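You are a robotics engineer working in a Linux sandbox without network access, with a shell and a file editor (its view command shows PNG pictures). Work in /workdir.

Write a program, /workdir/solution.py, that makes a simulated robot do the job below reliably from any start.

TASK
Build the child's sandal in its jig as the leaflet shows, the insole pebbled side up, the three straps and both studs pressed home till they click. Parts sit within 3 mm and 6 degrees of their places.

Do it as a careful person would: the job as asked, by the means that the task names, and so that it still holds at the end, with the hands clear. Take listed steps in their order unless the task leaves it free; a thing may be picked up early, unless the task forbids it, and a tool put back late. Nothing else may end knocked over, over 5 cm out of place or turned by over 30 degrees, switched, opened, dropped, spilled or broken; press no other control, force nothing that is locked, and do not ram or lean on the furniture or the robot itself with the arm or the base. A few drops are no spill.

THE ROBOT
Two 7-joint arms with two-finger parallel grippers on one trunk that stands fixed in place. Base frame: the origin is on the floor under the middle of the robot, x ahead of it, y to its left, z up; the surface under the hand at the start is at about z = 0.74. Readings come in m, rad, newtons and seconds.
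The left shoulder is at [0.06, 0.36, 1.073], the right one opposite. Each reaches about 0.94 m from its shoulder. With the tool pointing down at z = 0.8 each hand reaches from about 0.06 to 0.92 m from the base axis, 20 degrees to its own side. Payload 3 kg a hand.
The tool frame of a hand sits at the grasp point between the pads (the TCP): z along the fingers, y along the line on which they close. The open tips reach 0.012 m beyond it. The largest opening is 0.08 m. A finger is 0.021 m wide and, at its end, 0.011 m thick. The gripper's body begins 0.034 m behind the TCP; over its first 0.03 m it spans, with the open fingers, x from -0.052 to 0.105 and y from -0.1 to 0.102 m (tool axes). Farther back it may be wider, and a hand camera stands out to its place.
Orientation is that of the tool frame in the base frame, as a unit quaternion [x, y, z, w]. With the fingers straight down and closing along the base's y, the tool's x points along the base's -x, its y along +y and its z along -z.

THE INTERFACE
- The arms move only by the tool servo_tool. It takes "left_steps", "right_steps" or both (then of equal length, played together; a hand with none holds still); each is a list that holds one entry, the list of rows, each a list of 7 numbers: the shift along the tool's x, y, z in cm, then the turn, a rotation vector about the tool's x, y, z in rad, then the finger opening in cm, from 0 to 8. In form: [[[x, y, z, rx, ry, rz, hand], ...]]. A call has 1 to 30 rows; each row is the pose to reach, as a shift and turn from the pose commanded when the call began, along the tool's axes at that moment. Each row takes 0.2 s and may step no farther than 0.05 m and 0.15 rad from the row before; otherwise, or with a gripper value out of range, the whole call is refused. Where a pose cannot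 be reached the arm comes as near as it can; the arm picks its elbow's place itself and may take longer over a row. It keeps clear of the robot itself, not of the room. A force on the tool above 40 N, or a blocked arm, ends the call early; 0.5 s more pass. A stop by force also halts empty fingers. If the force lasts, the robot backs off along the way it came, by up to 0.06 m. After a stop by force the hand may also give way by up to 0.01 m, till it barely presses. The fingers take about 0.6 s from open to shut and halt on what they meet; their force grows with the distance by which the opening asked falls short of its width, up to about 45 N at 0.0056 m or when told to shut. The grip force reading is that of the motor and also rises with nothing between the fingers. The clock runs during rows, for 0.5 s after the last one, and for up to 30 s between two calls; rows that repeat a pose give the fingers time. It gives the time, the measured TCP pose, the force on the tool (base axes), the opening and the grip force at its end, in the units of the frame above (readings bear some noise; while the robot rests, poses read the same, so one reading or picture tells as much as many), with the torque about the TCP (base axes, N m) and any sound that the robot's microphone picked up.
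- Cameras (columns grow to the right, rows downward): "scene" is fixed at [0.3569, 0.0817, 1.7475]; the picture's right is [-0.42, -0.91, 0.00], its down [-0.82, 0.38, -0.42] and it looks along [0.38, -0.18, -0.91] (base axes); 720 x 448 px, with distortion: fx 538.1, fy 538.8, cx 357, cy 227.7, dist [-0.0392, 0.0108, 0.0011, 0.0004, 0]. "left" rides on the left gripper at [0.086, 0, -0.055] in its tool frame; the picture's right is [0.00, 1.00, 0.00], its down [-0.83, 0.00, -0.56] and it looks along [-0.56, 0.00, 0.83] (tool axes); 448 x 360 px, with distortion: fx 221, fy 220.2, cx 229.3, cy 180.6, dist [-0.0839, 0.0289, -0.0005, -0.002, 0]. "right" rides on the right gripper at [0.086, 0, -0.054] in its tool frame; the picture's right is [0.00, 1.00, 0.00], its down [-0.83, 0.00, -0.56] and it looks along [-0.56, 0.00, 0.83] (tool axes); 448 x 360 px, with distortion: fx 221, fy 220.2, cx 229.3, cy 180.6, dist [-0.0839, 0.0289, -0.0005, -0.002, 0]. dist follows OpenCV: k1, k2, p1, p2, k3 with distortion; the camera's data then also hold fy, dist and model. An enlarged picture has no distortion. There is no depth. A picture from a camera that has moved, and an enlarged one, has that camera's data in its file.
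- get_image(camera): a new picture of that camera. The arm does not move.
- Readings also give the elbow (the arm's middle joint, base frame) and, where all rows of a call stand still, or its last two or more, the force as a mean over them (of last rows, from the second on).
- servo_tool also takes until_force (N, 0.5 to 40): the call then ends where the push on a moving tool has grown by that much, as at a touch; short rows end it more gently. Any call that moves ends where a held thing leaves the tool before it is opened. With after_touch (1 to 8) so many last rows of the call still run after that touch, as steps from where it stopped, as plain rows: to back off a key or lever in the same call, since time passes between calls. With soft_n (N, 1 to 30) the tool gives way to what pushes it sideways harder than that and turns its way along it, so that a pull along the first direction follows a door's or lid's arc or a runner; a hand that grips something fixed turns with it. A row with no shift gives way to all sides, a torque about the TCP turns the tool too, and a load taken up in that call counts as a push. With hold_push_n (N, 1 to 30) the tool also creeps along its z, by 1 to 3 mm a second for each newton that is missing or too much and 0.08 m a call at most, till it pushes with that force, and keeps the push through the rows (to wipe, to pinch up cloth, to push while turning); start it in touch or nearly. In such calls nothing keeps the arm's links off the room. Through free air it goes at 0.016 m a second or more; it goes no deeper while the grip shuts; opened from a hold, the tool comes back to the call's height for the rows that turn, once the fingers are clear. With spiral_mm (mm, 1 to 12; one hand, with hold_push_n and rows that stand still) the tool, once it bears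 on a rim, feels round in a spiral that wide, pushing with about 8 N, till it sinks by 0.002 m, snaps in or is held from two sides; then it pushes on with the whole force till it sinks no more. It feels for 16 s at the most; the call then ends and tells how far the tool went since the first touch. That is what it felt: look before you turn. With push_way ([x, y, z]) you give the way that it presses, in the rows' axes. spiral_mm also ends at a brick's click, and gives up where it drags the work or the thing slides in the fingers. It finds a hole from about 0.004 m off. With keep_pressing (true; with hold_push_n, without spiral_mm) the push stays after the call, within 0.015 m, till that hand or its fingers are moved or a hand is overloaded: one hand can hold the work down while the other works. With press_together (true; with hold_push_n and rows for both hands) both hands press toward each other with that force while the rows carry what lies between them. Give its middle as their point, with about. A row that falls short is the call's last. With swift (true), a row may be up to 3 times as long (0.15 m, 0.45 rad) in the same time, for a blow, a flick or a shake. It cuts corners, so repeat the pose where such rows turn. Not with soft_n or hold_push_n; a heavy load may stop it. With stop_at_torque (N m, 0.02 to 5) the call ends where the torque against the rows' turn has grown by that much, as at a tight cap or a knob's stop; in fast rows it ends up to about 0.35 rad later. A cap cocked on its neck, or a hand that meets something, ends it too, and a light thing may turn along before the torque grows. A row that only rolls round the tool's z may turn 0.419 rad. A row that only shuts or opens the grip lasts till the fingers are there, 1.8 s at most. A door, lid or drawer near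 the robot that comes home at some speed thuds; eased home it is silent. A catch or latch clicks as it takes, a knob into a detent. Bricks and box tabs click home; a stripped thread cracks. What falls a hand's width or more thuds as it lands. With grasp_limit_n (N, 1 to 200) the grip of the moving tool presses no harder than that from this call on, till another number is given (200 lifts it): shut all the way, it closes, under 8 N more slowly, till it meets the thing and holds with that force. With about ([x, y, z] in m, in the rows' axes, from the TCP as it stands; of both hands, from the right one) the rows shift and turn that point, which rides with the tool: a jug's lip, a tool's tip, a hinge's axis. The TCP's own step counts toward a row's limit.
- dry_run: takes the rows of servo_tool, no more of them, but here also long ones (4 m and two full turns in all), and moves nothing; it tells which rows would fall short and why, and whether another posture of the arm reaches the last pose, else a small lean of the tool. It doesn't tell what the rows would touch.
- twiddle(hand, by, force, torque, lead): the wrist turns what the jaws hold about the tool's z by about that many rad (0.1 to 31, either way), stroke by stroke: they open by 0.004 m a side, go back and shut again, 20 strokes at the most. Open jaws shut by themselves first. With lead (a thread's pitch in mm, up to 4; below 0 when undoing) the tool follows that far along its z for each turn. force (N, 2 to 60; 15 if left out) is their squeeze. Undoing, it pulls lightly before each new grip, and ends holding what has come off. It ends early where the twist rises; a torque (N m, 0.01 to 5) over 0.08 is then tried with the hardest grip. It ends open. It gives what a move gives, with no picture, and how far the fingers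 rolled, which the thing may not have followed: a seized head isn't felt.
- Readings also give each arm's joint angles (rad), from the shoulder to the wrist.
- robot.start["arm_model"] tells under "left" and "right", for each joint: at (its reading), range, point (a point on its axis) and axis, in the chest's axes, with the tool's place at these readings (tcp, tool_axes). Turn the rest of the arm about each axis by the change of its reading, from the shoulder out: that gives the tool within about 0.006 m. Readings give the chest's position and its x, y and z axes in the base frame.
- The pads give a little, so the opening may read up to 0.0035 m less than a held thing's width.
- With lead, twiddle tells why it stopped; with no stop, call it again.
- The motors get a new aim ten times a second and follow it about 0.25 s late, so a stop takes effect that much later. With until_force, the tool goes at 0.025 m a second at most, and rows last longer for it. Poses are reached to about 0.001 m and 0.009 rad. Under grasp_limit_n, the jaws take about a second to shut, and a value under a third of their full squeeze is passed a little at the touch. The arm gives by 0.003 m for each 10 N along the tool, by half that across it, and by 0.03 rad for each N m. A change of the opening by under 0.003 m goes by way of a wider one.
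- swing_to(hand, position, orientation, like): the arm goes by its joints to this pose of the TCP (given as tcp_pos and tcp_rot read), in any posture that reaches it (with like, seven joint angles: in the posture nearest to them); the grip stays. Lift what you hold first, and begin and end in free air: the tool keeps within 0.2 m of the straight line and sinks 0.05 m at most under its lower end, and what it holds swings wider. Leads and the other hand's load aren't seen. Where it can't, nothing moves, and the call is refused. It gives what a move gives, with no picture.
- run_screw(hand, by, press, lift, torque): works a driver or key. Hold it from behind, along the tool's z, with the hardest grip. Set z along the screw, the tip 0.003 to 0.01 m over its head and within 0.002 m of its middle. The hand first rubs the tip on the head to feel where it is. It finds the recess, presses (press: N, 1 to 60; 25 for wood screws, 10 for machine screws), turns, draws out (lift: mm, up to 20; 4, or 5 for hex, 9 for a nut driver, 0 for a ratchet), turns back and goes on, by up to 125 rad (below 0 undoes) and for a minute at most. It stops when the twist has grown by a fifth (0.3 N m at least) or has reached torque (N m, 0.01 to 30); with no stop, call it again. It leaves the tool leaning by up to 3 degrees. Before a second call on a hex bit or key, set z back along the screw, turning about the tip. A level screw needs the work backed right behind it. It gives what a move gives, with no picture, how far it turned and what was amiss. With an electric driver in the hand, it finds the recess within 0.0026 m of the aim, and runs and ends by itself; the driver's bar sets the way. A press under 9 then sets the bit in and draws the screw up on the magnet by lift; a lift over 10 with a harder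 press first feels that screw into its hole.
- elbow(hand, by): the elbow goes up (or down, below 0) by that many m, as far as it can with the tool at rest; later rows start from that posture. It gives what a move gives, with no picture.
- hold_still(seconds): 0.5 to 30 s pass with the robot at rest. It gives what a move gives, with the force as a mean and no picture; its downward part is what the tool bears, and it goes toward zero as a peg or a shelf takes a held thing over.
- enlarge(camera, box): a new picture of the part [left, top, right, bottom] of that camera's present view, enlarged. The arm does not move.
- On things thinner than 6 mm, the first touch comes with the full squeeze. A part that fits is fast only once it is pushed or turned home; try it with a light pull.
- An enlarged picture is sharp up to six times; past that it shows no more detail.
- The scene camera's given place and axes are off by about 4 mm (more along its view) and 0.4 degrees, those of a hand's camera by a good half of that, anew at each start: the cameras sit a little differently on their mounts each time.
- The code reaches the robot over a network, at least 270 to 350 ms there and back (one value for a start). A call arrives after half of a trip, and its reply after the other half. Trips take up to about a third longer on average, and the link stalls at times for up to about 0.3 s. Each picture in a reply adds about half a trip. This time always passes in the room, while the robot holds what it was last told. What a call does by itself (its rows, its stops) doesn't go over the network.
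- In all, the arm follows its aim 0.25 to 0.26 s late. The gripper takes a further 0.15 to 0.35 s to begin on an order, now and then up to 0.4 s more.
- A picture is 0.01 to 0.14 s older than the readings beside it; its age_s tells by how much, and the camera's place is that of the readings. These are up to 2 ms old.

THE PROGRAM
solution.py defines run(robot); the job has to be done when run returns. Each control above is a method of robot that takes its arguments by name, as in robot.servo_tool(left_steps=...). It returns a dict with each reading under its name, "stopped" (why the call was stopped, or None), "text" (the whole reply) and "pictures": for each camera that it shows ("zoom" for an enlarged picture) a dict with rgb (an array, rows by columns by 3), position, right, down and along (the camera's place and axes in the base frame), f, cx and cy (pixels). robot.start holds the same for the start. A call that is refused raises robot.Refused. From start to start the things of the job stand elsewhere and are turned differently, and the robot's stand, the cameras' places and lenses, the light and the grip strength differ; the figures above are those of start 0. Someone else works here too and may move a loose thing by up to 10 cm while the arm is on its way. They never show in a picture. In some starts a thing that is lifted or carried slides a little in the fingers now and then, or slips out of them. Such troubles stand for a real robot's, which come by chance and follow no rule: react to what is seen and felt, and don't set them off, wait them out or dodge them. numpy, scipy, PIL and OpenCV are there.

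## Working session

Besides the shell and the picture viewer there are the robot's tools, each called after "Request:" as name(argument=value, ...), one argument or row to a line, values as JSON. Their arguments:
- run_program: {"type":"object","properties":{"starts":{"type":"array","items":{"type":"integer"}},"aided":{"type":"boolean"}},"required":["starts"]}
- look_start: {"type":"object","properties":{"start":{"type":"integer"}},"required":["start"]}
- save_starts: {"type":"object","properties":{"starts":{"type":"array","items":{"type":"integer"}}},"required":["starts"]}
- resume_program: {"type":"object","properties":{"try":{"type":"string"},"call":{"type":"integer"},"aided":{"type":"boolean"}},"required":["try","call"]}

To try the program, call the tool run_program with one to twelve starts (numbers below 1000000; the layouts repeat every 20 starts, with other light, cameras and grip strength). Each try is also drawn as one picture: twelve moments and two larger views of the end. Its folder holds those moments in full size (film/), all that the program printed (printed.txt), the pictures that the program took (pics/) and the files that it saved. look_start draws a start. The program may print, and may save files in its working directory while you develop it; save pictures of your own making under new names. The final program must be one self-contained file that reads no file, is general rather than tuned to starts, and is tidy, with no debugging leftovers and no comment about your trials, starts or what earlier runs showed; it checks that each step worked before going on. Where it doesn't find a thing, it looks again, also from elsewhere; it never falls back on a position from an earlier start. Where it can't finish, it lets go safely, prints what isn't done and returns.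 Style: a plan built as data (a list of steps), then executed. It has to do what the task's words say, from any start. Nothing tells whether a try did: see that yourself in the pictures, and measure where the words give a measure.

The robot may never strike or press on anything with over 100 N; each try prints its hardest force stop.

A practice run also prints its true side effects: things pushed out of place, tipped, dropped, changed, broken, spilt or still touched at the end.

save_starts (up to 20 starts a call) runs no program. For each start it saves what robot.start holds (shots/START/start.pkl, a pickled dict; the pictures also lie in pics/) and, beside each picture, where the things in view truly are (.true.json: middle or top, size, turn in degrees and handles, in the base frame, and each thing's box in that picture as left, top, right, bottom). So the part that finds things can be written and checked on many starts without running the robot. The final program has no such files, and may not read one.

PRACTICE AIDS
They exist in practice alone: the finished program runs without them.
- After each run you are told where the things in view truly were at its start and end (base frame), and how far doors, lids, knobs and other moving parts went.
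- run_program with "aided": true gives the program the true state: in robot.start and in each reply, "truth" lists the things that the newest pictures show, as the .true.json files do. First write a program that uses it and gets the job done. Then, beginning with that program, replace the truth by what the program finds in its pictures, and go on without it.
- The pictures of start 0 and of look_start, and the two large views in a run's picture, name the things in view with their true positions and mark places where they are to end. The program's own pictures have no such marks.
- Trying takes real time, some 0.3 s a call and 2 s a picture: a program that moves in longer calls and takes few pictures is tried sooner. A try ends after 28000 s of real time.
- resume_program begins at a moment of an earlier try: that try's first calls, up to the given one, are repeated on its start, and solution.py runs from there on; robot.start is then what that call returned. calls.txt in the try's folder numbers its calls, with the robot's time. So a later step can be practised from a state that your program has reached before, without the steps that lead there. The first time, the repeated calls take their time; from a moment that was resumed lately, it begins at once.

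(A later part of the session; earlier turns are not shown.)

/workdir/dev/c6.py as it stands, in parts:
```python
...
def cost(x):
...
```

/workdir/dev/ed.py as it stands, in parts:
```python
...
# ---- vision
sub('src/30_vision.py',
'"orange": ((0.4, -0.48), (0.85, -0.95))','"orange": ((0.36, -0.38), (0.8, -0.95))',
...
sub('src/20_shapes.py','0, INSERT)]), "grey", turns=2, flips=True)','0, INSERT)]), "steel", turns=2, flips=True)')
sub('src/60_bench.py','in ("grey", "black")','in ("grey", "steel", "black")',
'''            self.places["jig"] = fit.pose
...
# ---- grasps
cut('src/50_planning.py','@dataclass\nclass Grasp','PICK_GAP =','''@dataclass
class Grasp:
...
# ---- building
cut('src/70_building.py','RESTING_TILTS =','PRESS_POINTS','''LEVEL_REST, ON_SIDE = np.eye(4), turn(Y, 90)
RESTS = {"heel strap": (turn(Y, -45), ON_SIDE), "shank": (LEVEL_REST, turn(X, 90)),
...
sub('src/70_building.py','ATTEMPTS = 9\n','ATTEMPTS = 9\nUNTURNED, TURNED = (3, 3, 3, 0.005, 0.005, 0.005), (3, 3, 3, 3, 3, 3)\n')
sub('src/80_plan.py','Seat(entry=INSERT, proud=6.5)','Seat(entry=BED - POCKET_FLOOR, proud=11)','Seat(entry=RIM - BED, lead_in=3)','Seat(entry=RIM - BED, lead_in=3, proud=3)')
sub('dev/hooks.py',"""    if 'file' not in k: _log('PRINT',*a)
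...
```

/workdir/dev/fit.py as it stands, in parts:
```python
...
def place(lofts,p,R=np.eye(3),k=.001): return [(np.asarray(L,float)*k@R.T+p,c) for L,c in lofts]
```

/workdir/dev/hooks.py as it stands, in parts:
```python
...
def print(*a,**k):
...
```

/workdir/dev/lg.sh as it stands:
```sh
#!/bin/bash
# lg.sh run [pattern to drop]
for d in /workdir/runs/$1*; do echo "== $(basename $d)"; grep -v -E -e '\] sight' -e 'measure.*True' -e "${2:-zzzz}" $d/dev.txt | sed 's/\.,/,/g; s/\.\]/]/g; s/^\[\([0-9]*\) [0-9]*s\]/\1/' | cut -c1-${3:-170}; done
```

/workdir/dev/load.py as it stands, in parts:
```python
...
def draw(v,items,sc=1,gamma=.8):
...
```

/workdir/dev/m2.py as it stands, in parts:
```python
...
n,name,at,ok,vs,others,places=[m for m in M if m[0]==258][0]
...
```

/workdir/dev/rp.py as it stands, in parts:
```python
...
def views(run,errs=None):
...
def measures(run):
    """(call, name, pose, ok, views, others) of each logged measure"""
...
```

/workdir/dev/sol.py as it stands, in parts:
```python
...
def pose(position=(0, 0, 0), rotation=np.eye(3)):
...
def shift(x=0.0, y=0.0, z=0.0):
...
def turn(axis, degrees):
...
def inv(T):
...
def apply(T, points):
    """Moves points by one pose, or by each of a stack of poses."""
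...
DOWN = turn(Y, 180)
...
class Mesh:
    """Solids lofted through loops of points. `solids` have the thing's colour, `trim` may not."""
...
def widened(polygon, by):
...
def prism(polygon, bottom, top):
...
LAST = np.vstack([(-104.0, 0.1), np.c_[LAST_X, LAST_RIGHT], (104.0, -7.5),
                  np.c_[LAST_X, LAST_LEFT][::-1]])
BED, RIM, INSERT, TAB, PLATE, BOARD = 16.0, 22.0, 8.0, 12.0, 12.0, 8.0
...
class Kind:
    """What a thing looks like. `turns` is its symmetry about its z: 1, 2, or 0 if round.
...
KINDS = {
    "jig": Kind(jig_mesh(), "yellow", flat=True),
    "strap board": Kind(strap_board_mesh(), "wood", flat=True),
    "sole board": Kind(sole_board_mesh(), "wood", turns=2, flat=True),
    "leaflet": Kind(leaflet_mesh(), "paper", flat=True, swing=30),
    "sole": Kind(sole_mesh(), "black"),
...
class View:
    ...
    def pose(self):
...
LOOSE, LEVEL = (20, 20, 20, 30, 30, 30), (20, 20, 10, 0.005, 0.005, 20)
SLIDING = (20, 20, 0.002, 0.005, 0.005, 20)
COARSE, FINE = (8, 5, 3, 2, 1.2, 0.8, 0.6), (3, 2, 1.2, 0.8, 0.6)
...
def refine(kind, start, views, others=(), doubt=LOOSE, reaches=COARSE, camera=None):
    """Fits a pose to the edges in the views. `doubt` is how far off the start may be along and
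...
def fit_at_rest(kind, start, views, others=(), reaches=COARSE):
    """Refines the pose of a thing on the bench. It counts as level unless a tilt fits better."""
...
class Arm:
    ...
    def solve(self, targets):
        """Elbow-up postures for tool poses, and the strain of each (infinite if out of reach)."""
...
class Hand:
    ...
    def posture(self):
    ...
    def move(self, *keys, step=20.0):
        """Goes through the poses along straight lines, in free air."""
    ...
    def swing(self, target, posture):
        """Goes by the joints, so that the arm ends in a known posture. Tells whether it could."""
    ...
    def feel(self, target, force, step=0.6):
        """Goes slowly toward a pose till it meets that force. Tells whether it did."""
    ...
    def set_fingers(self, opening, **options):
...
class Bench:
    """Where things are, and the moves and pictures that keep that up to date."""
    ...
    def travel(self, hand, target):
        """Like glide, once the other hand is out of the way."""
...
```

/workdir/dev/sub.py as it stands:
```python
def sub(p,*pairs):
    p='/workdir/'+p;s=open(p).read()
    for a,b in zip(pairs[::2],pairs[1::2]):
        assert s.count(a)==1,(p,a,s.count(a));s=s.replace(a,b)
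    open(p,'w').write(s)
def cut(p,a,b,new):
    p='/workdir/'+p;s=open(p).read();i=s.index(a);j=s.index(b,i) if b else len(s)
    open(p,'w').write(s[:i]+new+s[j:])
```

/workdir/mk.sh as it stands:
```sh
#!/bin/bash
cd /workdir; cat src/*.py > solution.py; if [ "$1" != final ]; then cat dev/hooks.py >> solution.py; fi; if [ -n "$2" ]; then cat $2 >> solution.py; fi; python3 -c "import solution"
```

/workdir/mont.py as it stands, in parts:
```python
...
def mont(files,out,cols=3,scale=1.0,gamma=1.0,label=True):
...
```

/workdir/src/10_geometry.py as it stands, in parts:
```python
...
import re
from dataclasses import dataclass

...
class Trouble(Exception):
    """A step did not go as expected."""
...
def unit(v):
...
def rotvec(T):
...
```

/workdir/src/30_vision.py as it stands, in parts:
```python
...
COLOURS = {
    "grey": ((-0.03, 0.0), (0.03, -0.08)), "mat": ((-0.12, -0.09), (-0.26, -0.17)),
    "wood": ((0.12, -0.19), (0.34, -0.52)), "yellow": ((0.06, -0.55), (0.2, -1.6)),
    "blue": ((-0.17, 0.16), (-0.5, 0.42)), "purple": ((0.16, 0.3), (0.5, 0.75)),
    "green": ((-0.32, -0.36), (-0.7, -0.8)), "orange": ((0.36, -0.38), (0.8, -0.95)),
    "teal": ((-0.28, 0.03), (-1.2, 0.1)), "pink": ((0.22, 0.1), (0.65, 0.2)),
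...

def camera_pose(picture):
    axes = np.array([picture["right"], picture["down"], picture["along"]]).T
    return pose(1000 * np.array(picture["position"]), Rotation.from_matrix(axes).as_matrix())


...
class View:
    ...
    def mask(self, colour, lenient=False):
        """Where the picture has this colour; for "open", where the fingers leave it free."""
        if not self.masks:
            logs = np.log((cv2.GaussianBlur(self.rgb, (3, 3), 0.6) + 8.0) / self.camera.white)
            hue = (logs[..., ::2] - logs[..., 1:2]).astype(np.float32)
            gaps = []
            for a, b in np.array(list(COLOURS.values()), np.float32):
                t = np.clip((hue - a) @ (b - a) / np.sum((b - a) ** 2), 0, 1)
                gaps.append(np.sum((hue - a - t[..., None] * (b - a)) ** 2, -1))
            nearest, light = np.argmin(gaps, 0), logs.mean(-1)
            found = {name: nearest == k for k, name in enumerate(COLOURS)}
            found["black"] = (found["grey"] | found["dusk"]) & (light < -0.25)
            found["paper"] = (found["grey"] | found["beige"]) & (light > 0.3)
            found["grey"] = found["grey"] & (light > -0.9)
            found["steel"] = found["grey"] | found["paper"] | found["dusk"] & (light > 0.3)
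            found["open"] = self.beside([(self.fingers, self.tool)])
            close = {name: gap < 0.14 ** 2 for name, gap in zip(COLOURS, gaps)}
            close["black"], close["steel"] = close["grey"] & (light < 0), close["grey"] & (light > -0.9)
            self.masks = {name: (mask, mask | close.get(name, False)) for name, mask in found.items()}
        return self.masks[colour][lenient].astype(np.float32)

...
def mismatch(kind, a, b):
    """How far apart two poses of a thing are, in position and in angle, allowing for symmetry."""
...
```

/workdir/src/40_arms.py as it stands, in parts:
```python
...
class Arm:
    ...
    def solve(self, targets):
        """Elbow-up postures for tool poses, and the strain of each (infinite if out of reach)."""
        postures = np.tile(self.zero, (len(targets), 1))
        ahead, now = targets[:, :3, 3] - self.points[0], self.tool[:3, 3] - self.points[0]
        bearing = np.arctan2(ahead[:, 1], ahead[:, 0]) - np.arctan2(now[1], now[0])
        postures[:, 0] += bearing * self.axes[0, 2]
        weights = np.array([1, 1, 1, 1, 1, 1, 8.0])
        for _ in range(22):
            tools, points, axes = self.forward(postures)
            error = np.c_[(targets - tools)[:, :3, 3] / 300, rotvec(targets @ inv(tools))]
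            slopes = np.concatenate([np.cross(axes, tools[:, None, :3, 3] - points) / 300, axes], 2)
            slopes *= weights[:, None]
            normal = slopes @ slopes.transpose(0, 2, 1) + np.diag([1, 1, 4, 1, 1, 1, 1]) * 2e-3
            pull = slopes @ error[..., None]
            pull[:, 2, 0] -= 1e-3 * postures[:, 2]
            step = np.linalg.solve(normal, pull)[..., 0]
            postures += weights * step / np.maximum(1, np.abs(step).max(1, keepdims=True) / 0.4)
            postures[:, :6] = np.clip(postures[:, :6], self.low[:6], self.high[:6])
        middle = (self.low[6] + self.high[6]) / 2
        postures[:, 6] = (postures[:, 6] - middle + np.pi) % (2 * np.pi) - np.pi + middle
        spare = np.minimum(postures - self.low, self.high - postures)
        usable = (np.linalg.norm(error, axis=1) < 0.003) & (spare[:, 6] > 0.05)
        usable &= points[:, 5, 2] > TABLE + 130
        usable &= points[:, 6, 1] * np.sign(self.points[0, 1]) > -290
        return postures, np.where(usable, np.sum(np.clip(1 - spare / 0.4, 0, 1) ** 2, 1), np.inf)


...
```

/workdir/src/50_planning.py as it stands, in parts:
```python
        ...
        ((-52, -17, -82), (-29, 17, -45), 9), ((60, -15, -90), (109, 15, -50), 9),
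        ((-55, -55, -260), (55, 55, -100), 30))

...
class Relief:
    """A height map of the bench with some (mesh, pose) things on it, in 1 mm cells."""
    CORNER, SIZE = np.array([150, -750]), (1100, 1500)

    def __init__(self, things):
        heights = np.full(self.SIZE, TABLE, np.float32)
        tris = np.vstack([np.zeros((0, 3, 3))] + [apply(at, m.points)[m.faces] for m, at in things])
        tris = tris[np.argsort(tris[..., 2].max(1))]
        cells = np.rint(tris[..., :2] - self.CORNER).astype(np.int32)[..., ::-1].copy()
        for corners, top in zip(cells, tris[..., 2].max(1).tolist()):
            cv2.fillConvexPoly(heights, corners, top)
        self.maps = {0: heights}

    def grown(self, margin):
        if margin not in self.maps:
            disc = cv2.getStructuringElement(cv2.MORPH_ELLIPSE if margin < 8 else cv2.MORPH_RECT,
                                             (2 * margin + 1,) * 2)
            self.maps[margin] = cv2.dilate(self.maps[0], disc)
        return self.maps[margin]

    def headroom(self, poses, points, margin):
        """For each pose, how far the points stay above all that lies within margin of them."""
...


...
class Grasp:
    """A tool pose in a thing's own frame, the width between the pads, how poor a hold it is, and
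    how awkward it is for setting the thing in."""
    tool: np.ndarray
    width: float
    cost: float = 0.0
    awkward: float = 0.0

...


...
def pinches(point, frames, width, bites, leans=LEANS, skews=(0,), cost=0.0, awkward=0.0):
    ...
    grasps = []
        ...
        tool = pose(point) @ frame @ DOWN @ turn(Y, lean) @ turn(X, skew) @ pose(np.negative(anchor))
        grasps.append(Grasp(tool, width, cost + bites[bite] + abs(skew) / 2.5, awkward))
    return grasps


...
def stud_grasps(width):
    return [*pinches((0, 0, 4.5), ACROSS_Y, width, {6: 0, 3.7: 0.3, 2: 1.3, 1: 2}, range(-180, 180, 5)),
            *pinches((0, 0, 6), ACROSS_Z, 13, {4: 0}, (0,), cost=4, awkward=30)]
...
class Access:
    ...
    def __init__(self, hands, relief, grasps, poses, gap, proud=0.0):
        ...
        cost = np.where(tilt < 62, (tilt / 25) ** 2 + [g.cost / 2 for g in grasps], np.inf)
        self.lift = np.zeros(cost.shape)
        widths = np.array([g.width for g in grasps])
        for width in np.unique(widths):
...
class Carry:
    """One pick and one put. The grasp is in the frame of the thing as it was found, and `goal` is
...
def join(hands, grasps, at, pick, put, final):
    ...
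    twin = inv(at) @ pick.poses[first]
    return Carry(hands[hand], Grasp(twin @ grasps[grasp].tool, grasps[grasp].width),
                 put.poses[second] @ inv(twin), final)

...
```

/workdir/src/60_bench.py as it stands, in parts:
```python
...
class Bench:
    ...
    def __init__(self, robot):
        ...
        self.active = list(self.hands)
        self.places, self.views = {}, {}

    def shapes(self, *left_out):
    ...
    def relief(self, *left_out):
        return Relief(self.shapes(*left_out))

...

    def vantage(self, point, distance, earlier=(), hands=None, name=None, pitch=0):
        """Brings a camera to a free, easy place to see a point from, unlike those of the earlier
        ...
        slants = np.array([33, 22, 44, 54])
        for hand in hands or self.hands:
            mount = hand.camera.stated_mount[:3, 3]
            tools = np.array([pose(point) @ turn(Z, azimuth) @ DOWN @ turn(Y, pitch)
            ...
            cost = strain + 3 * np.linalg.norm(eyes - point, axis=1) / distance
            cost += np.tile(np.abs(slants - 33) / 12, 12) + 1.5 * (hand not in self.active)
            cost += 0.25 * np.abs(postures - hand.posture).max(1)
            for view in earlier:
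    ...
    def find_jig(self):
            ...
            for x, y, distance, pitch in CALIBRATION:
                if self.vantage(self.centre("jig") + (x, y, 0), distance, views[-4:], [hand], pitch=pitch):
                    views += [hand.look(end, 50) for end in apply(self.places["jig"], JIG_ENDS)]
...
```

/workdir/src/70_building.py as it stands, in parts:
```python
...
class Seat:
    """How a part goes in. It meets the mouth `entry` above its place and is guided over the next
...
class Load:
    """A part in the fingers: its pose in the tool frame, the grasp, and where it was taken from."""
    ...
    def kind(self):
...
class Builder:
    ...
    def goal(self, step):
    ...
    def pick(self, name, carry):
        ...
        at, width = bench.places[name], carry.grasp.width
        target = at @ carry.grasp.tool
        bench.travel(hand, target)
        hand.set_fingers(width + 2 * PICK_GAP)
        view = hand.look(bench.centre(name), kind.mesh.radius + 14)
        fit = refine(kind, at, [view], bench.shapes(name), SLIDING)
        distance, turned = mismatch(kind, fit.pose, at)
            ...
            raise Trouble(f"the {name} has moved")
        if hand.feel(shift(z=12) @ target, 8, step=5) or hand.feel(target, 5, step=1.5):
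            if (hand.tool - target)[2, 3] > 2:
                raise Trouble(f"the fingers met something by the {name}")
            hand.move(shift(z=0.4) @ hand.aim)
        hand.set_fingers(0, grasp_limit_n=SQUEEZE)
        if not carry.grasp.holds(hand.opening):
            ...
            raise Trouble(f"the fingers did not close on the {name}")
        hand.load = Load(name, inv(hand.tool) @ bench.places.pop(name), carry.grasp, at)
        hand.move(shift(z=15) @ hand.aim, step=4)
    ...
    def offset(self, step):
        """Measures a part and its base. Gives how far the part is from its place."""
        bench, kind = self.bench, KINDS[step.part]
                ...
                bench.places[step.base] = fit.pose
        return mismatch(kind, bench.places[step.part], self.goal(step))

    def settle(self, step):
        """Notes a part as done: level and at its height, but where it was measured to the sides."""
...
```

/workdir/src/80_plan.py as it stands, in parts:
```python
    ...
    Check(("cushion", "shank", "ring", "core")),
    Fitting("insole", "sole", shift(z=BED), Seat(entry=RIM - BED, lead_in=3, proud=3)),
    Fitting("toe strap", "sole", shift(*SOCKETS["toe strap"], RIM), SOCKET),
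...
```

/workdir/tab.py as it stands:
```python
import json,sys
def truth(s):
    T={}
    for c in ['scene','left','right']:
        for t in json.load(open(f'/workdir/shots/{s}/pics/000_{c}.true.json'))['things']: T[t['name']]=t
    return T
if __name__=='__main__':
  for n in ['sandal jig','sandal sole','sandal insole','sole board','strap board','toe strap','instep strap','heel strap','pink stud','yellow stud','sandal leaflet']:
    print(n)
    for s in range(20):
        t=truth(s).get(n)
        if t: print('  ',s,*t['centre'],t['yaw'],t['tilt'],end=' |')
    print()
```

Request:
run_program(
  starts=[6],
  aided=true,
)

```text
start 6: the program ran to its end; ended at 341 s after 95 calls; force stops 0; side effects: none; picture: runs/019_start6/film.png
truly, at the start (base frame, m): sandal jig middle [0.615, 0.015, 0.751], turned -90.0 degrees; sandal sole middle [0.599, 0.177, 0.769], turned -87.0 degrees; heel ring middle [0.505, -0.305, 0.76], turned -88.0 degrees; heel core middle [0.493, -0.246, 0.76], turned -88.0 degrees; shank middle [0.585, -0.302, 0.76], turned -88.0 degrees; ball cushion middle [0.662, -0.294, 0.76], turned -88.0 degrees; sandal insole middle [0.594, 0.302, 0.762], turned -87.0 degrees; toe strap middle [0.708, -0.125, 0.774], turned 16.0 degrees; instep strap middle [0.647, -0.217, 0.782], turned 173.0 degrees; heel strap middle [0.678, -0.411, 0.752], turned 3.0 degrees; pink stud middle [0.804, -0.313, 0.746], turned -16.0 degrees; yellow stud middle [0.569, -0.166, 0.754], turned -121.0 degrees; strap board middle [0.607, -0.211, 0.766], turned -88.0 degrees; yellow duster middle [0.601, -0.574, 0.754]; sole board middle [0.597, 0.238, 0.749], turned -87.0 degrees; green buffing cloth middle [0.765, -0.582, 0.762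]
truly, at the end (base frame, m): sandal jig middle [0.615, 0.015, 0.751], turned -90.0 degrees; sandal sole middle [0.599, 0.177, 0.769], turned -87.0 degrees; heel ring middle [0.506, -0.305, 0.76], turned -88.0 degrees; heel core middle [0.494, -0.246, 0.76], turned -88.0 degrees; shank middle [0.586, -0.302, 0.76], turned -88.0 degrees; ball cushion middle [0.663, -0.294, 0.76], turned -88.0 degrees; sandal insole middle [0.594, 0.302, 0.762], turned -87.0 degrees; toe strap middle [0.709, -0.126, 0.774], turned 16.0 degrees; instep strap middle [0.648, -0.217, 0.782], turned 173.0 degrees; heel strap middle [0.678, -0.411, 0.752], turned 3.0 degrees; pink stud middle [0.804, -0.313, 0.746], turned -16.0 degrees; yellow stud middle [0.57, -0.166, 0.754], turned -121.0 degrees; strap board middle [0.608, -0.211, 0.766], turned -88.0 degrees; yellow-banded insole pair middle [0.494, 0.62, 0.749], turned -177.0 degrees; green-banded insole pair middle [0.588, 0.62, 0.749], turned 178.0 degrees; orange-banded insole pair middle [0.682, 0.62, 0.749], turned -178.0 degrees
(0, 33, -29, 0) False [ -0.2  32.3 -28.3]
(0, 48, -29, 0) True [ -0.2  47.6 -24.3]
(0, 62, -37, 0) True [  0.3  62.5 -23.8]
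(0, 75, -37, 0) True [ -0.2  74.4 -25.9]
(0, 90, -37, 0) True [ -0.5  89.7 -33.2]
(0, 100, -37, 0) True [ -0.4  99.7 -34.5]
(0, 108, -37, 0) False [ -0.  108.1 -35.8]
(18, 75, -37, 0) True [ 18.1  75.7 -27.8]
(26, 75, -37, 0) True [ 26.1  74.9 -30.5]
(34, 75, -37, 0) True [ 34.1  74.9 -34.5]
(-26, 75, -37, 0) True [-25.6  75.8 -30.2]
(-34, 75, -37, 0) True [-34.7  75.3 -34.6]
(0, 90, -37, 30) True [ -0.2  90.3 -33.6]
(0, -75, -37, 0) True [  0.1 -75.4 -33.9]
(0, -90, -37, 0) True [ -0.2 -90.4 -34.5]
(92, 0, -55, 0) True [ 91.8  -0.1 -50.5]
```

```bash
cd /workdir && cat > dev/x2.py <<'E'

def _run(robot):
    b=Bench(robot)
    post=np.array([500.,-164.8,792.])
    for h in b.hands:
      b.active=list(b.hands);b.travel(h,shift(450,-160,900)@DOWN);h.set_fingers(0)
      for x,y,z in ((0,62,-37),(0,-62,-37),(0,118,-62),(0,-118,-62),(-48,85,-62),(-48,-85,-62),(48,85,-62),(48,-85,-62),(-75,60,-62),(-75,-60,-62)):
        T=pose(post)@turn(Z,180+np.degrees(np.arctan2(y,x)))@DOWN@shift(-x,-y,-z)
        assert T[0,3]<445
        h.move(shift(z=max(0,880-h.aim[2,3]))@h.aim)
        U=shift(z=880-T[2,3])@T;q,s=h.arm.solve(U[None])
        if not np.isfinite(s[0]) or not h.swing(U,q[0]): print('no',x,y);continue
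        h.feel(shift(z=-20-z)@T,5,4)
        r=h.feel(T,3,1)
        print(h.side,(x,y,z),r,np.round(apply(inv(h.tool),post),1),round(h.posture[6],2))
      h.move(shift(z=100)@h.aim)
E
./mk.sh dev dev/x2.py
```

```text
(no output)
```

Request:
run_program(
  starts=[6],
  aided=true,
)

```text
start 6: the program ran to its end; ended at 315 s after 82 calls; force stops 0; side effects: none; picture: runs/020_start6/film.png
truly, at the start (base frame, m): sandal jig middle [0.615, 0.015, 0.751], turned -90.0 degrees; sandal sole middle [0.599, 0.177, 0.769], turned -87.0 degrees; heel ring middle [0.505, -0.305, 0.76], turned -88.0 degrees; heel core middle [0.493, -0.246, 0.76], turned -88.0 degrees; shank middle [0.585, -0.302, 0.76], turned -88.0 degrees; ball cushion middle [0.662, -0.294, 0.76], turned -88.0 degrees; sandal insole middle [0.594, 0.302, 0.762], turned -87.0 degrees; toe strap middle [0.708, -0.125, 0.774], turned 16.0 degrees; instep strap middle [0.647, -0.217, 0.782], turned 173.0 degrees; heel strap middle [0.678, -0.411, 0.752], turned 3.0 degrees; pink stud middle [0.804, -0.313, 0.746], turned -16.0 degrees; yellow stud middle [0.569, -0.166, 0.754], turned -121.0 degrees; strap board middle [0.607, -0.211, 0.766], turned -88.0 degrees; yellow duster middle [0.601, -0.574, 0.754]; sole board middle [0.597, 0.238, 0.749], turned -87.0 degrees; green buffing cloth middle [0.765, -0.582, 0.762]
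truly, at the end (base frame, m): sandal jig middle [0.615, 0.015, 0.751], turned -90.0 degrees; sandal sole middle [0.599, 0.177, 0.769], turned -87.0 degrees; heel ring middle [0.505, -0.305, 0.76], turned -88.0 degrees; heel core middle [0.493, -0.246, 0.76], turned -88.0 degrees; shank middle [0.585, -0.302, 0.76], turned -88.0 degrees; ball cushion middle [0.662, -0.294, 0.76], turned -88.0 degrees; sandal insole middle [0.594, 0.302, 0.762], turned -87.0 degrees; toe strap middle [0.708, -0.125, 0.774], turned 16.0 degrees; instep strap middle [0.647, -0.217, 0.782], turned 173.0 degrees; heel strap middle [0.678, -0.411, 0.752], turned 3.0 degrees; pink stud middle [0.804, -0.313, 0.746], turned -16.0 degrees; yellow stud middle [0.569, -0.166, 0.754], turned -121.0 degrees; strap board middle [0.607, -0.211, 0.766], turned -88.0 degrees; yellow-banded insole pair middle [0.494, 0.62, 0.749], turned -177.0 degrees; green-banded insole pair middle [0.588, 0.62, 0.749], turned 178.0 degrees; orange-banded insole pair middle [0.682, 0.62, 0.749], turned -178.0 degrees
left (0, 62, -37) True [ -0.   62.8 -30.7] -0.59
no 0 -62
left (0, 118, -62) False [-1.000e-01  1.168e+02 -6.320e+01] -0.52
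no 0 -118
left (-48, 85, -62) True [-47.4  84.6 -56.3] -0.05
no -48 -85
left (48, 85, -62) True [ 48.1  85.6 -56.1] -1.06
left (48, -85, -62) True [ 48.6 -84.3 -56. ] -3.16
left (-75, 60, -62) True [-75.2  60.  -55.7] 0.34
left (-75, -60, -62) True [-74.5 -60.3 -55.9] 1.66
no 0 62
right (0, -62, -37) True [ -0.4 -61.3 -30.6] -0.93
no 0 118
right (0, -118, -62) False [   0.4 -118.6  -61.4] -1.01
right (-48, 85, -62) True [-48.6  85.3 -56. ] 1.57
right (-48, -85, -62) True [-46.8 -85.  -56.1] -0.62
no 48 85
right (48, -85, -62) True [ 47.9 -86.3 -57.4] -1.65
right (-75, 60, -62) True [-74.5  59.7 -56. ] 1.18
right (-75, -60, -62) True [-75.6 -60.8 -58. ] -0.19
```

```bash
cd /workdir && ./mk.sh; dev/lg.sh 017_start17 'mouth|push|hold|check|zzz' | sed -n '/DONE ring/,/DONE core/p;/DONE pink/,$p'; dev/lg.sh 017_start11 'push|check' | sed -n '/DONE core/,/DONE toe/p' | cut -c1-130 | head -90
```

```text
175 DONE ring
179 plan core right final w17 tilt 1/0 1.18
184 felt 5 at [0.4,0.2,6] [0,0.3,-0.3]
184 PRINT core: the fingers met something by the core; looking again.
190 plan core right final w17 tilt 1/0 0.88
197 picked core 15.60
202 load shift [-0.1,-0.5,-1.2] rot [0,-0,-0] open 15.60
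204 load shift [-0,-0,0.1] rot [0,-0,-0] open 15.60
216 offset core [1.1,11.8] [-0.4,0.1,1.1] base (644.8,15.5,763.7) y-0.0 t0.0
216 PRESS core
231 offset core [0.4,0.3] [-0.1,-0.4,-0.1] base (645.1,15.5,763.7) y-0.0 t0.0
231 DONE core
422 DONE pink stud
426 plan yellow stud right final w22 tilt 10/10 1.87
433 PRINT yellow stud: the fingers did not close on the yellow stud; looking again.
439 measure yellow stud False (880.1,-338.1,747.3) y-46.6 t0.4 [-1, -1] 2.02
443 measure yellow stud False (880.1,-338.1,747.3) y-46.6 t0.4 [-1, -1] 2.04
451 plan yellow stud right final w22 tilt 0/0 2.32
458 picked yellow stud 20.90
462 load shift [0.1,-0,0.9] rot [0,0,0] open 20.90
464 load shift [0,0,-0] rot [0,0,0] open 20.90
469 SOUND heard: snap
481 offset yellow stud [1.1,0.6] [-0,0.2,1.1] base (728.1,17.2,792.6) y-0.1 t0.0
481 DONE yellow stud
485 PRINT The sandal is built.
486 END real 950.65 cpu 131.34
313 DONE core
321 offset core [0.3,0] [0.2,-0.1,0] base (644.5,65.4,763.7) y0.6 t0.0
321 DONE core
326 plan insole left final w50.3 tilt 1/0 0.19
333 picked insole 49.40
337 hold 0.80 0.89 1.24
337 load shift [-0.1,-0.6,-1] rot [-1,0.7,0.1] open 49.40
339 hold 0.90 0.92 0.34
339 load shift [-0,-0,-0.3] rot [0,-0,0] open 49.40
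340 mouth 7.50 7.79 [0,0] [0.2,0.6] [0,-0.9,0.5] [0,10,20]
341 mouth 5.30 6.89 [0,-0.1] [0.1,0.2] [-2.1,0.2,4.8] [100,30,40]
342 mouth 3.10 6.79 [-0.2,-0.1] [0.2,0.2] [-3.3,1.6,6.7] [220,60,70]
343 mouth 2.98 6.79 [-0.5,0.1] [0.3,0.2] [-2.6,0.8,7.6] [180,20,90]
344 mouth 2.98 6.79 [-0.7,0.2] [0.4,0.1] [-2.7,2.6,6.8] [250,40,70]
345 mouth 2.98 6.79 [-1,0.4] [0.4,0] [0.7,0.4,6.9] [170,40,70]
346 mouth 2.98 6.79 [-0.9,0.4] [0.4,0] [1.6,0.1,5.2] [90,-10,60]
347 mouth 2.98 6.79 [-0.8,0.4] [0.3,0] [0.2,-0.3,5.3] [190,-190,50]
348 mouth 2.98 6.79 [-0.7,0.4] [0.3,0] [-2,0.4,6.8] [180,40,-60]
349 mouth 2.98 6.79 [-0.9,0.4] [0.3,0] [-3.1,0.3,7.9] [240,-180,-40]
350 mouth 2.98 6.69 [-1.2,0.5] [0.3,0] [-1.5,1.1,7.9] [250,-170,-70]
351 mouth 2.98 6.69 [-1.3,0.6] [0.3,-0.1] [0.2,1.5,6.3] [210,-110,-10]
352 mouth 2.98 6.69 [-1.3,0.7] [0.3,-0.1] [-0.7,0.9,7.7] [210,-10,0]
353 mouth 2.98 4.89 [-1.4,0.8] [-0,-0.1] [1.8,0.4,2.2] [70,-10,-50]
354 mouth 2.98 4.89 [-1.2,0.8] [-0.1,-0.2] [1.3,-0.4,3.4] [60,0,-40]
355 mouth 2.98 4.89 [-1.1,0.8] [-0.2,-0.2] [1.8,1.1,2.6] [70,-50,-40]
356 mouth 2.98 4.89 [-0.9,0.9] [-0.2,-0.2] [0.7,0.4,2.9] [40,-40,-60]
357 mouth 2.98 4.89 [-0.9,0.9] [-0.2,-0.2] [-1.1,0.1,3.1] [70,0,10]
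358 mouth 2.98 4.89 [-1,0.9] [-0.2,-0.2] [2.5,-0.6,3.3] [50,60,-50]
359 mouth 2.98 4.89 [-0.7,0.9] [-0.4,0] [-2,0.9,5.4] [120,-80,-30]
360 mouth 2.98 4.89 [-0.9,1] [-0.4,0] [2.5,-1.5,3.4] [20,-90,20]
361 mouth 2.98 4.89 [-0.7,0.8] [-0.4,0.1] [-1.2,-0.9,3.1] [10,-160,20]
362 mouth 2.98 4.89 [-0.8,0.7] [-0.2,0] [-2.2,1.3,5.4] [100,-40,-30]
363 mouth 2.98 4.89 [-1,0.9] [-0.1,0] [1.2,-0.2,3.9] [50,-20,-20]
364 mouth 2.98 4.89 [-0.9,0.8] [-0.1,0] [-0.2,-0.1,3.2] [70,-130,60]
365 mouth 2.98 4.89 [-0.9,0.8] [-0,0] [0.8,0.2,3.8] [90,20,20]
366 mouth 2.98 4.89 [-0.8,0.8] [-0,0] [-2.3,0.9,4.7] [80,-130,-20]
367 mouth 2.98 4.89 [-1.1,0.9] [-0,0] [-2,0.8,5] [50,-170,-30]
376 offset insole [2.8,3.9] [-1.2,0.6,2.4] base (714.4,65.4,763.0) y0.5 t0.0
376 PRESS insole
380 felt 3.50 at [0.2,-1.4,6.5] [0.9,-0.3,0.8]
391 offset insole [3,3.4] [-0.3,0.6,2.9] base (714.3,65.3,763.0) y0.5 t0.0
391 PRESS insole
395 felt 3.50 at [0.5,-0.7,4.9] [0.7,0.6,0.1]
404 offset insole [3,3.7] [-0.2,0.6,2.9] base (714.2,65.3,763.0) y0.4 t0.0
404 plan insole left final w50.3 tilt 4/0 0.16
411 picked insole 49.30
415 hold 0.62 0.71 0.87
415 load shift [0.2,-1.3,0.2] rot [-0.3,-0.2,0.8] open 49.30
417 hold 0.74 0.79 0.74
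417 load shift [0.1,-0,-0.1] rot [0,-0,0] open 49.30
418 mouth 7.50 7.66 [0,0] [0.5,-1] [0.4,0.2,-0.5] [40,-10,10]
419 mouth 5.30 5.26 [0,0] [0.2,-0.9] [0.5,-0.5,1.1] [-20,-10,-20]
420 mouth 3.10 4.66 [0.1,-0] [0.2,-1.3] [-0.1,-0.3,1.6] [-50,-100,-10]
421 mouth 0.90 1.26 [0.1,-0.1] [-0.3,-0.3] [-0.9,-0.6,-1.2] [10,40,0]
431 offset insole [0.6,0.7] [0,0.2,-0.6] base (714.3,65.5,763.0) y0.4 t0.0
431 DONE insole
436 plan toe strap right final w21.0 tilt 20/20 0.50
443 picked toe strap 20.40
448 hold 0.73 0.86 1.78
448 load shift [-0.6,0.4,-0.6] rot [1.1,-1.2,-0.6] open 20.40
448 PRINT toe strap: the toe strap has slid too far in the fingers; looking again.
452 felt 3.50 at [0.1,-0.6,2.4] [-0.3,0.3,-0.5]
461 plan toe strap right final w21.0 tilt 20/20 0.49
468 picked toe strap 20.30
473 hold 0.86 0.89 1.47
473 load shift [-0.2,0.2,-0.2] rot [0,-0,-0] open 20.30
475 hold 0.83 0.88 1.39
475 load shift [0,-0,0] rot [0,-0,-0] open 20.30
476 mouth 13.50 14.73 [0,0] [1.8,-0] [1,0,0.8] [-60,40,30]
477 mouth 11.30 11.23 [0.1,0] [0,-0] [-0.3,-0.1,0.5] [0,-10,-30]
478 mouth 9.10 9.93 [0.1,-0] [-0.1,0.1] [-0.8,0.8,-0.4] [-20,10,-20]
479 mouth 6.90 7.83 [-0,0.1] [-0.3,-0.2] [1.1,-0.5,0.9] [-30,0,10]
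480 mouth 4.70 5.43 [0.1,0] [-0.2,-0.2] [0.2,-0.1,-0.9] [0,-40,40]
483 SOUND heard: snap
495 offset toe strap [2.2,0.3] [0.2,-0.5,-2.1] base (714.3,64.8,763.0) y0.5 t0.0
495 PRESS toe strap
499 felt 3.50 at [0.2,-0.5,4.9] [-0.6,0,-0.6]
509 offset toe strap [0.7,0.4] [0.1,0.1,-0.7] base (714.5,64.7,763.0) y0.2 t0.0
509 DONE toe strap
```

```bash
cd /workdir/dev && python3 calls.py 017_start17 426 440 | cut -c1-220; python3 - <<'E'
from load import *
from rp import *
V,c=views('017_start17');ks=[k for k in V if 422<k<=456];print(ks)
mont([draw(V[k],[]) for k in ks],'../pics/m.png',4,.75)
E
```

```text
426 enlarge [190, 179, 267, 241]
427 swing_to {'hand': 'right', 'like': [0.024266660900631364, 1.1181989610022878, 0.005997469502958946, 0.9497694386282519, -0.016469310931994337, 0.8931257703741513, -3.078263185375362], 'position': [0.8808815725859527,
428 833 r 2 [ 0.  0.  0.  0. -0.  0. 30.] -> [ 881.  -338.3  839.6] [-0.2  0.  -0.1] 30.4 
429 enlarge [187, 151, 269, 218]
430 838 r 15 [-13.2   0.2  72.2  -0.   -0.    0.   30. ] -> [ 881.2 -338.5  766.4] [-0.9  1.  -0.7] 30.4 until_force=8 
431 840 r 9 [-2.2  0.  11.8 -0.  -0.   0.  30. ] -> [ 880.5 -338.1  754. ] [0.2 0.3 0.6] 30.4 until_force=5 
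432 842 r 2 [ 0.  0.  0. -0. -0.  0.  0.] -> [ 880.5 -338.2  754.1] [-0.2  0.2  0.5] 0.0 grasp_limit_n=40 
433 844 r 2 [ 0.  0.  0. -0. -0.  0. 30.] -> [ 880.5 -338.2  754.1] [-0.5 -0.8 -0.9] 29.8 
434 846 r 4 [ 15.2  -0.2 -83.2  -0.   -0.    0.   30. ] -> [ 881.8 -337.2  837.5] [-0.1 -0.4 -0.5] 29.8 
435 swing_to {'hand': 'right', 'like': [-0.006852507875529803, 1.0658548741249683, 0.010886357435074838, 0.9995617135012994, -0.010767856970193477, 1.0762023179975255, -0.5197324077183731], 'position': [0.841932737563281
436 852 r 2 [ 0.  0.  0. -0.  0. -0. 80.] -> [ 842.  -359.9  836.7] [0.8 0.5 0.3] 79.8 
437 enlarge [190, 179, 267, 241]
438 swing_to {'hand': 'right', 'like': [0.07034318821538321, 1.2043332944578178, 0.010303629194168667, 0.7448673936214797, -0.010291553232467563, 1.1924050291288417, 1.1253831749505139], 'position': [0.8579476415735992, 
439 enlarge [191, 179, 268, 241]
440 swing_to {'hand': 'right', 'like': [-0.025634634056998905, 1.1844245767314292, 0.010558951565056238, 0.7814712352509267, -0.010537135947236228, 1.1757131121179625, -1.0644501882067585], 'position': [0.858112542869670
[424, 426, 429, 437, 439, 441, 443, 445, 447, 449, 451, 454]
```

View /workdir/pics/m.png

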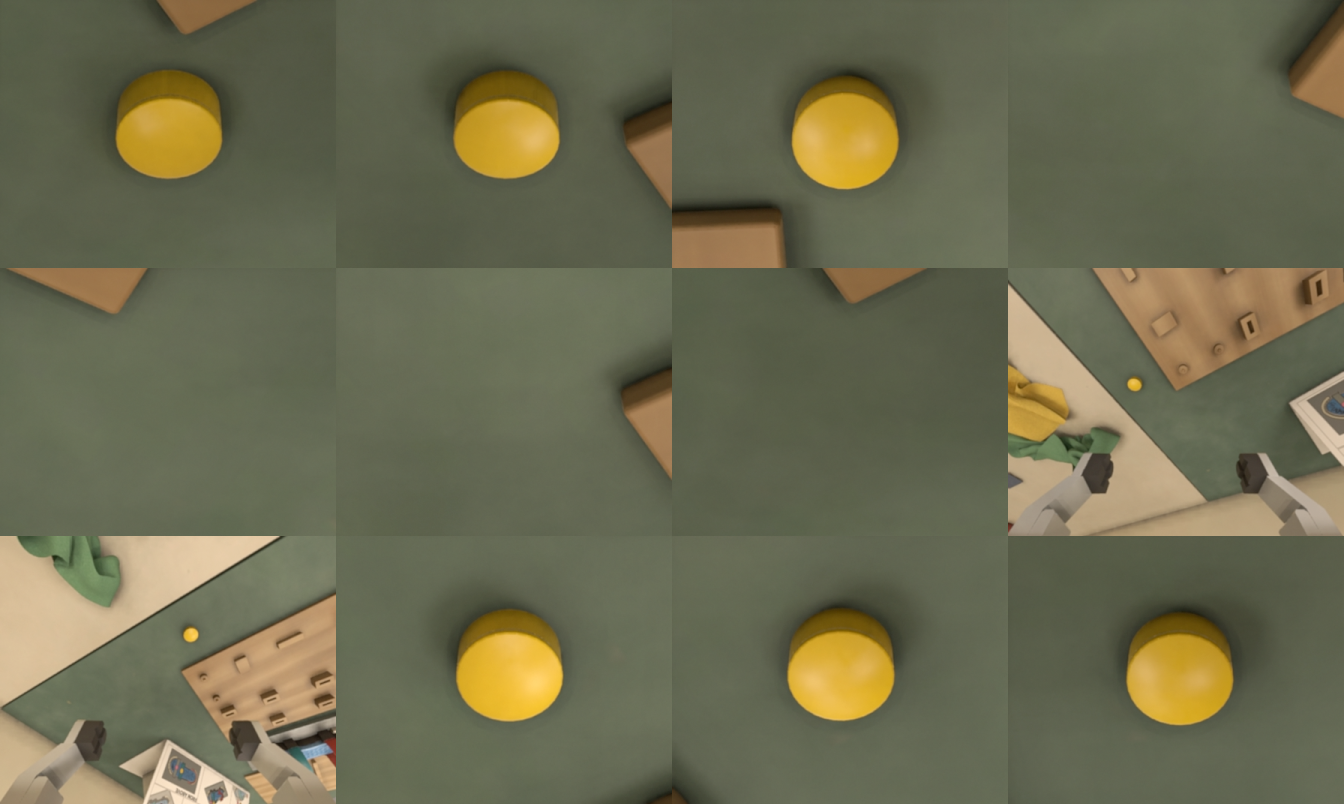

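```bash
cd /workdir/dev && python3 - <<'E'
from sub import *
sub('src/50_planning.py',
'''        ((-55, -55, -260), (55, 55, -100), 30))''','''        ((-28, 40, -34), (28, 88, -24), 9), ((-28, -88, -34), (28, -40, -24), 9),
        ((-55, -55, -260), (55, 55, -100), 30))''',
'''    """A height map of the bench with some (mesh, pose) things on it, in 1 mm cells."""''',
'''    """A height map of the bench with some (mesh, pose) things on it, in 1 mm cells. `snags` are
    tool poses at which a grasp failed although the map showed room for it."""''',
'''    def __init__(self, things):
        heights''','''    def __init__(self, things, snags):
        heights''',
"        self.maps = {0: heights}","        self.maps, self.snags = {0: heights}, snags",
'''    """A tool pose in a thing's own frame, the width between the pads, how poor a hold it is, and
    how awkward it is for setting the thing in."""
    tool: np.ndarray
    width: float
''','''    """A tool pose in a thing's own frame, the width between the pads, their skew against the
    thing's faces, how poor a hold it is, and how awkward it is for setting the thing in."""
    tool: np.ndarray
    width: float
    skew: float = 0.0
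''',
"Grasp(tool, width, cost + bites","Grasp(tool, width, skew, cost + bites",
'''        self.lift = np.zeros(cost.shape)
''','''        for snag in relief.snags:
            turned = np.linalg.norm(rotvec((inv(snag) @ self.tools).reshape(-1, 4, 4)), axis=1)
            near = np.linalg.norm((self.tools - snag)[..., :3, 3], axis=-1) < 25
            cost += 6 * near * np.exp(-(turned.reshape(cost.shape) / 0.45) ** 2)
        self.lift = np.zeros(cost.shape)
''',
'''    return Carry(hands[hand], Grasp(twin @ grasps[grasp].tool, grasps[grasp].width),
''','''    return Carry(hands[hand], replace(grasps[grasp], tool=twin @ grasps[grasp].tool),
''')
sub('src/10_geometry.py','import dataclass','import dataclass, replace')
sub('src/40_arms.py','''        return postures, np.where(usable, np.sum(np.clip(1 - spare / 0.4, 0, 1) ** 2, 1), np.inf)''',
'''        strain = np.clip(1 - spare / 0.4, 0, 1) ** 2 @ (1, 1, 1, 3, 1, 1, 1)
        return postures, np.where(usable, strain, np.inf)''')
sub('src/60_bench.py',"self.places, self.views = {}, {}","self.places, self.views, self.snags = {}, {}, []",
"Relief(self.shapes(*left_out))","Relief(self.shapes(*left_out), self.snags)",
"name=None, pitch=0):","name=None, pitches=(0, -20, 35)):",
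'''        for hand in hands or self.hands:
            mount''','''        for pitch, hand in itertools.product(pitches, hands or self.hands):
            if pitch != pitches[0] and min(choice[0] for choice in choices) < 7:
                break
            mount''',
'''            cost += np.tile(np.abs(slants - 33) / 12, 12) + 1.5 * (hand not in self.active)
''','''            cost += np.tile(np.abs(slants - pitch - 33) / 12, 12) + 1.5 * (hand not in self.active)
''',
"[hand], pitch=pitch):","[hand], pitches=[pitch]):")
sub('src/70_building.py',
'''        target = at @ carry.grasp.tool
        bench.travel(hand, target)
''','''        target = at @ carry.grasp.tool
        across = (target @ turn(X, -carry.grasp.skew))[:3, 1]
        upward = unit(Z - across[2] * across)
        bench.travel(hand, target)
''',
'''        if hand.feel(shift(z=12) @ target, 8, step=5) or hand.feel(target, 5, step=1.5):
            if (hand.tool - target)[2, 3] > 2:
                raise Trouble(f"the fingers met something by the {name}")
            hand.move(shift(z=0.4) @ hand.aim)
''','''        bench.snags += [target, target @ turn(Z, 180)]
        if abs(across[2]) > 0.03:
            hand.move(pose(upward * (hand.aim - target)[2, 3] / upward[2]) @ target)
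        if hand.feel(pose(12 * upward) @ target, 8, step=5) or hand.feel(target, 5, step=1.5):
            if (hand.tool - target)[2, 3] > 2:
                raise Trouble(f"the fingers met something by the {name}")
            hand.move(shift(z=0.4) @ hand.aim)
''',
'''        hand.load = Load(name, inv''','''        del bench.snags[-2:]
        hand.load = Load(name, inv''',
'''        return mismatch(kind, bench.places[step.part], self.goal(step))

''','''        at, goal = bench.places[step.part], self.goal(step)
        sunk = np.clip((apply(goal, kind.mesh.centre) - apply(at, kind.mesh.centre))[2], 0, 3)
        return mismatch(kind, shift(z=sunk) @ at, goal)

''',
'''Gives how far the part is from its place."""''','''Gives how far the part is from its place. As it cannot
        sink into its base, a little of that is put down to the measurement."""''')
sub('src/80_plan.py',"Seat(entry=RIM - BED, lead_in=3, proud=3)","Seat(entry=RIM - BED, proud=3)")
cut('src/30_vision.py','''            logs = np.log((cv2.Gauss''','''            found["black"]''','''            smooth = cv2.GaussianBlur(self.rgb, (3, 3), 0.6)
            logs, clipped = np.log((smooth + 8.0) / self.camera.white), smooth > 245
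            gaps = colour_gaps(logs)
            nearest, light = gaps.argmin(0), logs.mean(-1)
            found = {name: nearest == k for k, name in enumerate(COLOURS)}
            found["blue"] |= clipped[..., 2] & (logs[..., 0] < logs[..., 1] - 0.1)
''')
sub('src/30_vision.py','''            close = {name: gap < 0.14 ** 2 for name, gap in zip(COLOURS, gaps)}
''','''            gaps = np.minimum(gaps, colour_gaps(logs + 0.2 * clipped))
            close = {name: gap < 0.14 for name, gap in zip(COLOURS, gaps)}
''',
'''def camera_pose(picture):''','''def colour_gaps(logs):
    """How far each pixel, given as the logarithms of its channels, is from each of the colours."""
    hue, gaps = (logs[..., ::2] - logs[..., 1:2]).astype(np.float32), []
    for a, b in np.array(list(COLOURS.values()), np.float32):
        t = np.clip((hue - a) @ (b - a) / np.sum((b - a) ** 2), 0, 1)
        gaps.append(cv2.magnitude(*cv2.split(hue - a - t[..., None] * (b - a))))
    return np.array(gaps)


def camera_pose(picture):''')
E
sed -i 's/range(-180, 180, 5)/range(-180, 180, 5)/' ../src/50_planning.py
export OMP_NUM_THREADS=1 OPENBLAS_NUM_THREADS=1; python3 m2.py; (python3 t3.py 0 1 3 4 5 6 7 8 9 10 > /tmp/a.txt &  python3 t3.py 11 12 13 14 15 16 17 18 19 > /tmp/b.txt; wait); cat /tmp/a.txt /tmp/b.txt
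```

```text
[614.5  15.4 772.2] yaw 0.2 tilt 3.2 [0.8163036118121612, 0.6275046956534454]
[614.9  15.7 771.1] yaw -0.0 tilt 0.0 [0.7308898186055662, 0.7660513827105765]
[614.4  15.5 771.2] yaw 0.1 tilt 1.0 [0.8502637413166404, 0.6606189767718722]
[615.   15.7 771.1] yaw -0.0 tilt 0.0 [0.7324134624716182, 0.7657727013717531]
[0.6449072919327887, 0.32993898893628215]
{'sole': 23, 'insole': 47, 'cushion': 342, 'shank': 136, 'ring': 59, 'core': 59, 'toe strap': 275, 'instep strap': 269, 'heel strap': 142, 'pink stud': 289, 'yellow stud': 289}
0 cushi instep strap:rw24 21/21 z29 STAGE t0 16s,rw30 30/30 z-2 | toe s lw21 21/21 z14 | inste rw24 20/20 z33 | heel  rw66 35/10 z14 | pink  rw19 40/40 z1 23s | yello rw22 10/10 z1
1 sole lw58 10/10 z2 | heel  rw66 25/20 z14 | yello rw22 15/15 z1
3 shank rw16 10/10 z-0 | inste rw24 30/30 z33 | heel  rw66 25/20 z14
4 toe s rw21 30/30 z17 | heel  lw66 1/0 z15
5 toe s rw21 40/40 z19 STAGE t0 10s,rw21 0/0 z18 | inste rw24 10/10 z33 | heel  lw66 18/20 z14 | yello lw22 10/10 z1
6 shank rw16 10/10 z-0 | heel  rw66 25/20 z14 | yello lw22 20/20 z1
7 cushi rw30 11/11 z-1 | shank rw16 10/10 z-0 | ring rw31 20/20 z-1 | heel  rw66 25/20 z14 | yello rw22 15/15 z1 4s
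8 heel  rw4 5/5 z15 STAGE t45 5s,rw66 25/20 z14
9 shank rw16 10/10 z-0 | toe s rw21 6/6 z15 | heel  rw4 12/20 z14
10 cushi rw30 10/10 z-0 | toe s rw21 16/16 z14 8s | inste rw24 10/10 z33 | heel  lw66 12/20 z14 | pink  rw19 10/10 z1 | yello lw22 15/15 z1
{'sole': 23, 'insole': 47, 'cushion': 342, 'shank': 136, 'ring': 59, 'core': 59, 'toe strap': 275, 'instep strap': 269, 'heel strap': 142, 'pink stud': 289, 'yellow stud': 289}
11 cushi rw30 20/20 z-1 | toe s rw21 20/20 z17 | inste rw24 10/10 z33 | heel  lw66 42/10 z14 | pink  rw19 15/15 z1
12 heel  rw66 35/10 z14 | yello rw22 10/10 z1
13 cushi rw30 20/20 z-1 | toe s rw21 20/20 z17 | heel  rw66 25/20 z14
14 heel  lw66 23/20 z14
15 toe s rw21 10/10 z17 | heel  rw66 25/20 z14 | yello rw22 20/20 z1
16 cushi rw30 20/20 z-1 | core lw17 10/10 z-0 | inste rw24 10/10 z33 | heel  lw66 25/20 z25 | pink  rw19 25/25 z1 | yello rw22 15/15 z1
17 sole lw58 10/10 z7 | cushi rw30 10/10 z-0 | toe s rw21 50/50 z18 10s | pink  rw19 10/10 z1 4s | yello rw22 15/15 z1
18 sole heel strap:rw66 10/5 z24 STAGE t45 5s,lw58 10/10 z2 | cushi rw30 20/20 z-1 | insol lw50 10/10 z-0 | toe s rw21 21/21 z14 | inste rw24 10/10 z33 | heel  rw66 35/10 z14 | pink  rw19 15/15 z1 | yello rw22 15/15 z1
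19 heel  rw66 1/10 z14 | pink  lw19 15/15 z1 | yello rw22 25/25 z2
```

```bash
cd /workdir/dev && python3 - <<'E'
from sub import *
sub('src/50_planning.py',"((-28, 40, -34), (28, 88, -24), 9), ((-28, -88, -34), (28, -40, -24), 9),","((-18, 44, -34), (18, 80, -25), 9), ((-18, -80, -34), (18, -44, -25), 9),")
E
cat > m6.py <<'E'
from load import *
from rp import *
D=[]
for run in ('017_start0','017_start3','017_start4','017_start5','017_start6','017_start17','017_start18'):
    ms=[m for m in measures(run) if m[1]=='insole'][:2]
    for (n,name,at,ok,vs,others,places),z in zip(ms,(758,768)):
        at=fit_at_rest(KINDS[name],at,vs,others).pose;yaw=np.degrees(np.arctan2(at[1,0],at[0,0]))
        D.append((pose([*at[:2,3],z])@turn(Z,yaw),vs,others))
for inset in (3,3.5,4):
  for h in (6,6.6,7.2,8):
    K=Kind(Mesh([prism(widened(LAST,-inset),0,h)]),'blue');g=[];dz=[]
    for at,vs,o in D:
        g.append(refine(K,at,vs,o,SLIDING,FINE).grade);dz.append(apply(refine(K,at,vs,o,LEVEL,FINE).pose,(0,0,0))[2]-at[2,3])
    print(inset,h,np.round([np.mean(g[::2]),np.mean(g[1::2]),min(g),np.mean(dz[::2]),np.mean(dz[1::2])],2))
E
export OMP_NUM_THREADS=1 OPENBLAS_NUM_THREADS=1; python3 m6.py & python3 t3.py 0 5 7 18; wait
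```

```text
{'sole': 26, 'insole': 47, 'cushion': 342, 'shank': 136, 'ring': 59, 'core': 59, 'toe strap': 275, 'instep strap': 277, 'heel strap': 150, 'pink stud': 289, 'yellow stud': 289}
0 cushi instep strap:rw24 21/21 z29 STAGE t0 17s,rw30 30/30 z-2 | toe s lw21 21/21 z14 | inste rw24 20/20 z33 | heel  rw66 35/10 z14 | pink  rw19 35/35 z1 18s | yello rw22 10/10 z1
5 toe s rw21 50/50 z21 9s | inste rw24 10/10 z33 | heel  lw66 18/20 z14 | yello lw22 10/10 z1
7 cushi rw30 11/11 z-1 | shank rw16 10/10 z-0 | heel  rw66 25/20 z14 | yello rw22 15/15 z1 4s
18 sole lw58 10/10 z2 | cushi rw30 20/20 z-1 | insol lw50 10/10 z-0 | toe s rw21 21/21 z14 | inste rw24 10/10 z33 | heel  rw4 20/10 z14 | pink  rw19 15/15 z1 | yello rw22 15/15 z1
3 6 [ 0.56  0.61  0.53 -0.34 -0.68]
3 6.6 [ 0.51  0.59  0.47 -0.8  -1.  ]
3 7.2 [ 0.47  0.52  0.44 -1.33 -0.32]
3 8 [ 0.43  0.5   0.4  -2.21 -0.04]
3.5 6 [ 0.79  0.83  0.68  0.43 -0.07]
3.5 6.6 [ 0.77  0.75  0.7  -0.1  -0.63]
3.5 7.2 [ 0.69  0.65  0.57 -0.65 -1.22]
3.5 8 [ 0.56  0.55  0.51 -1.47 -2.06]
4 6 [0.69 0.73 0.6  1.24 0.59]
4 6.6 [ 0.82  0.8   0.7   0.63 -0.  ]
4 7.2 [ 0.88  0.76  0.7   0.06 -0.58]
4 8 [ 0.81  0.61  0.5  -0.67 -1.32]
```

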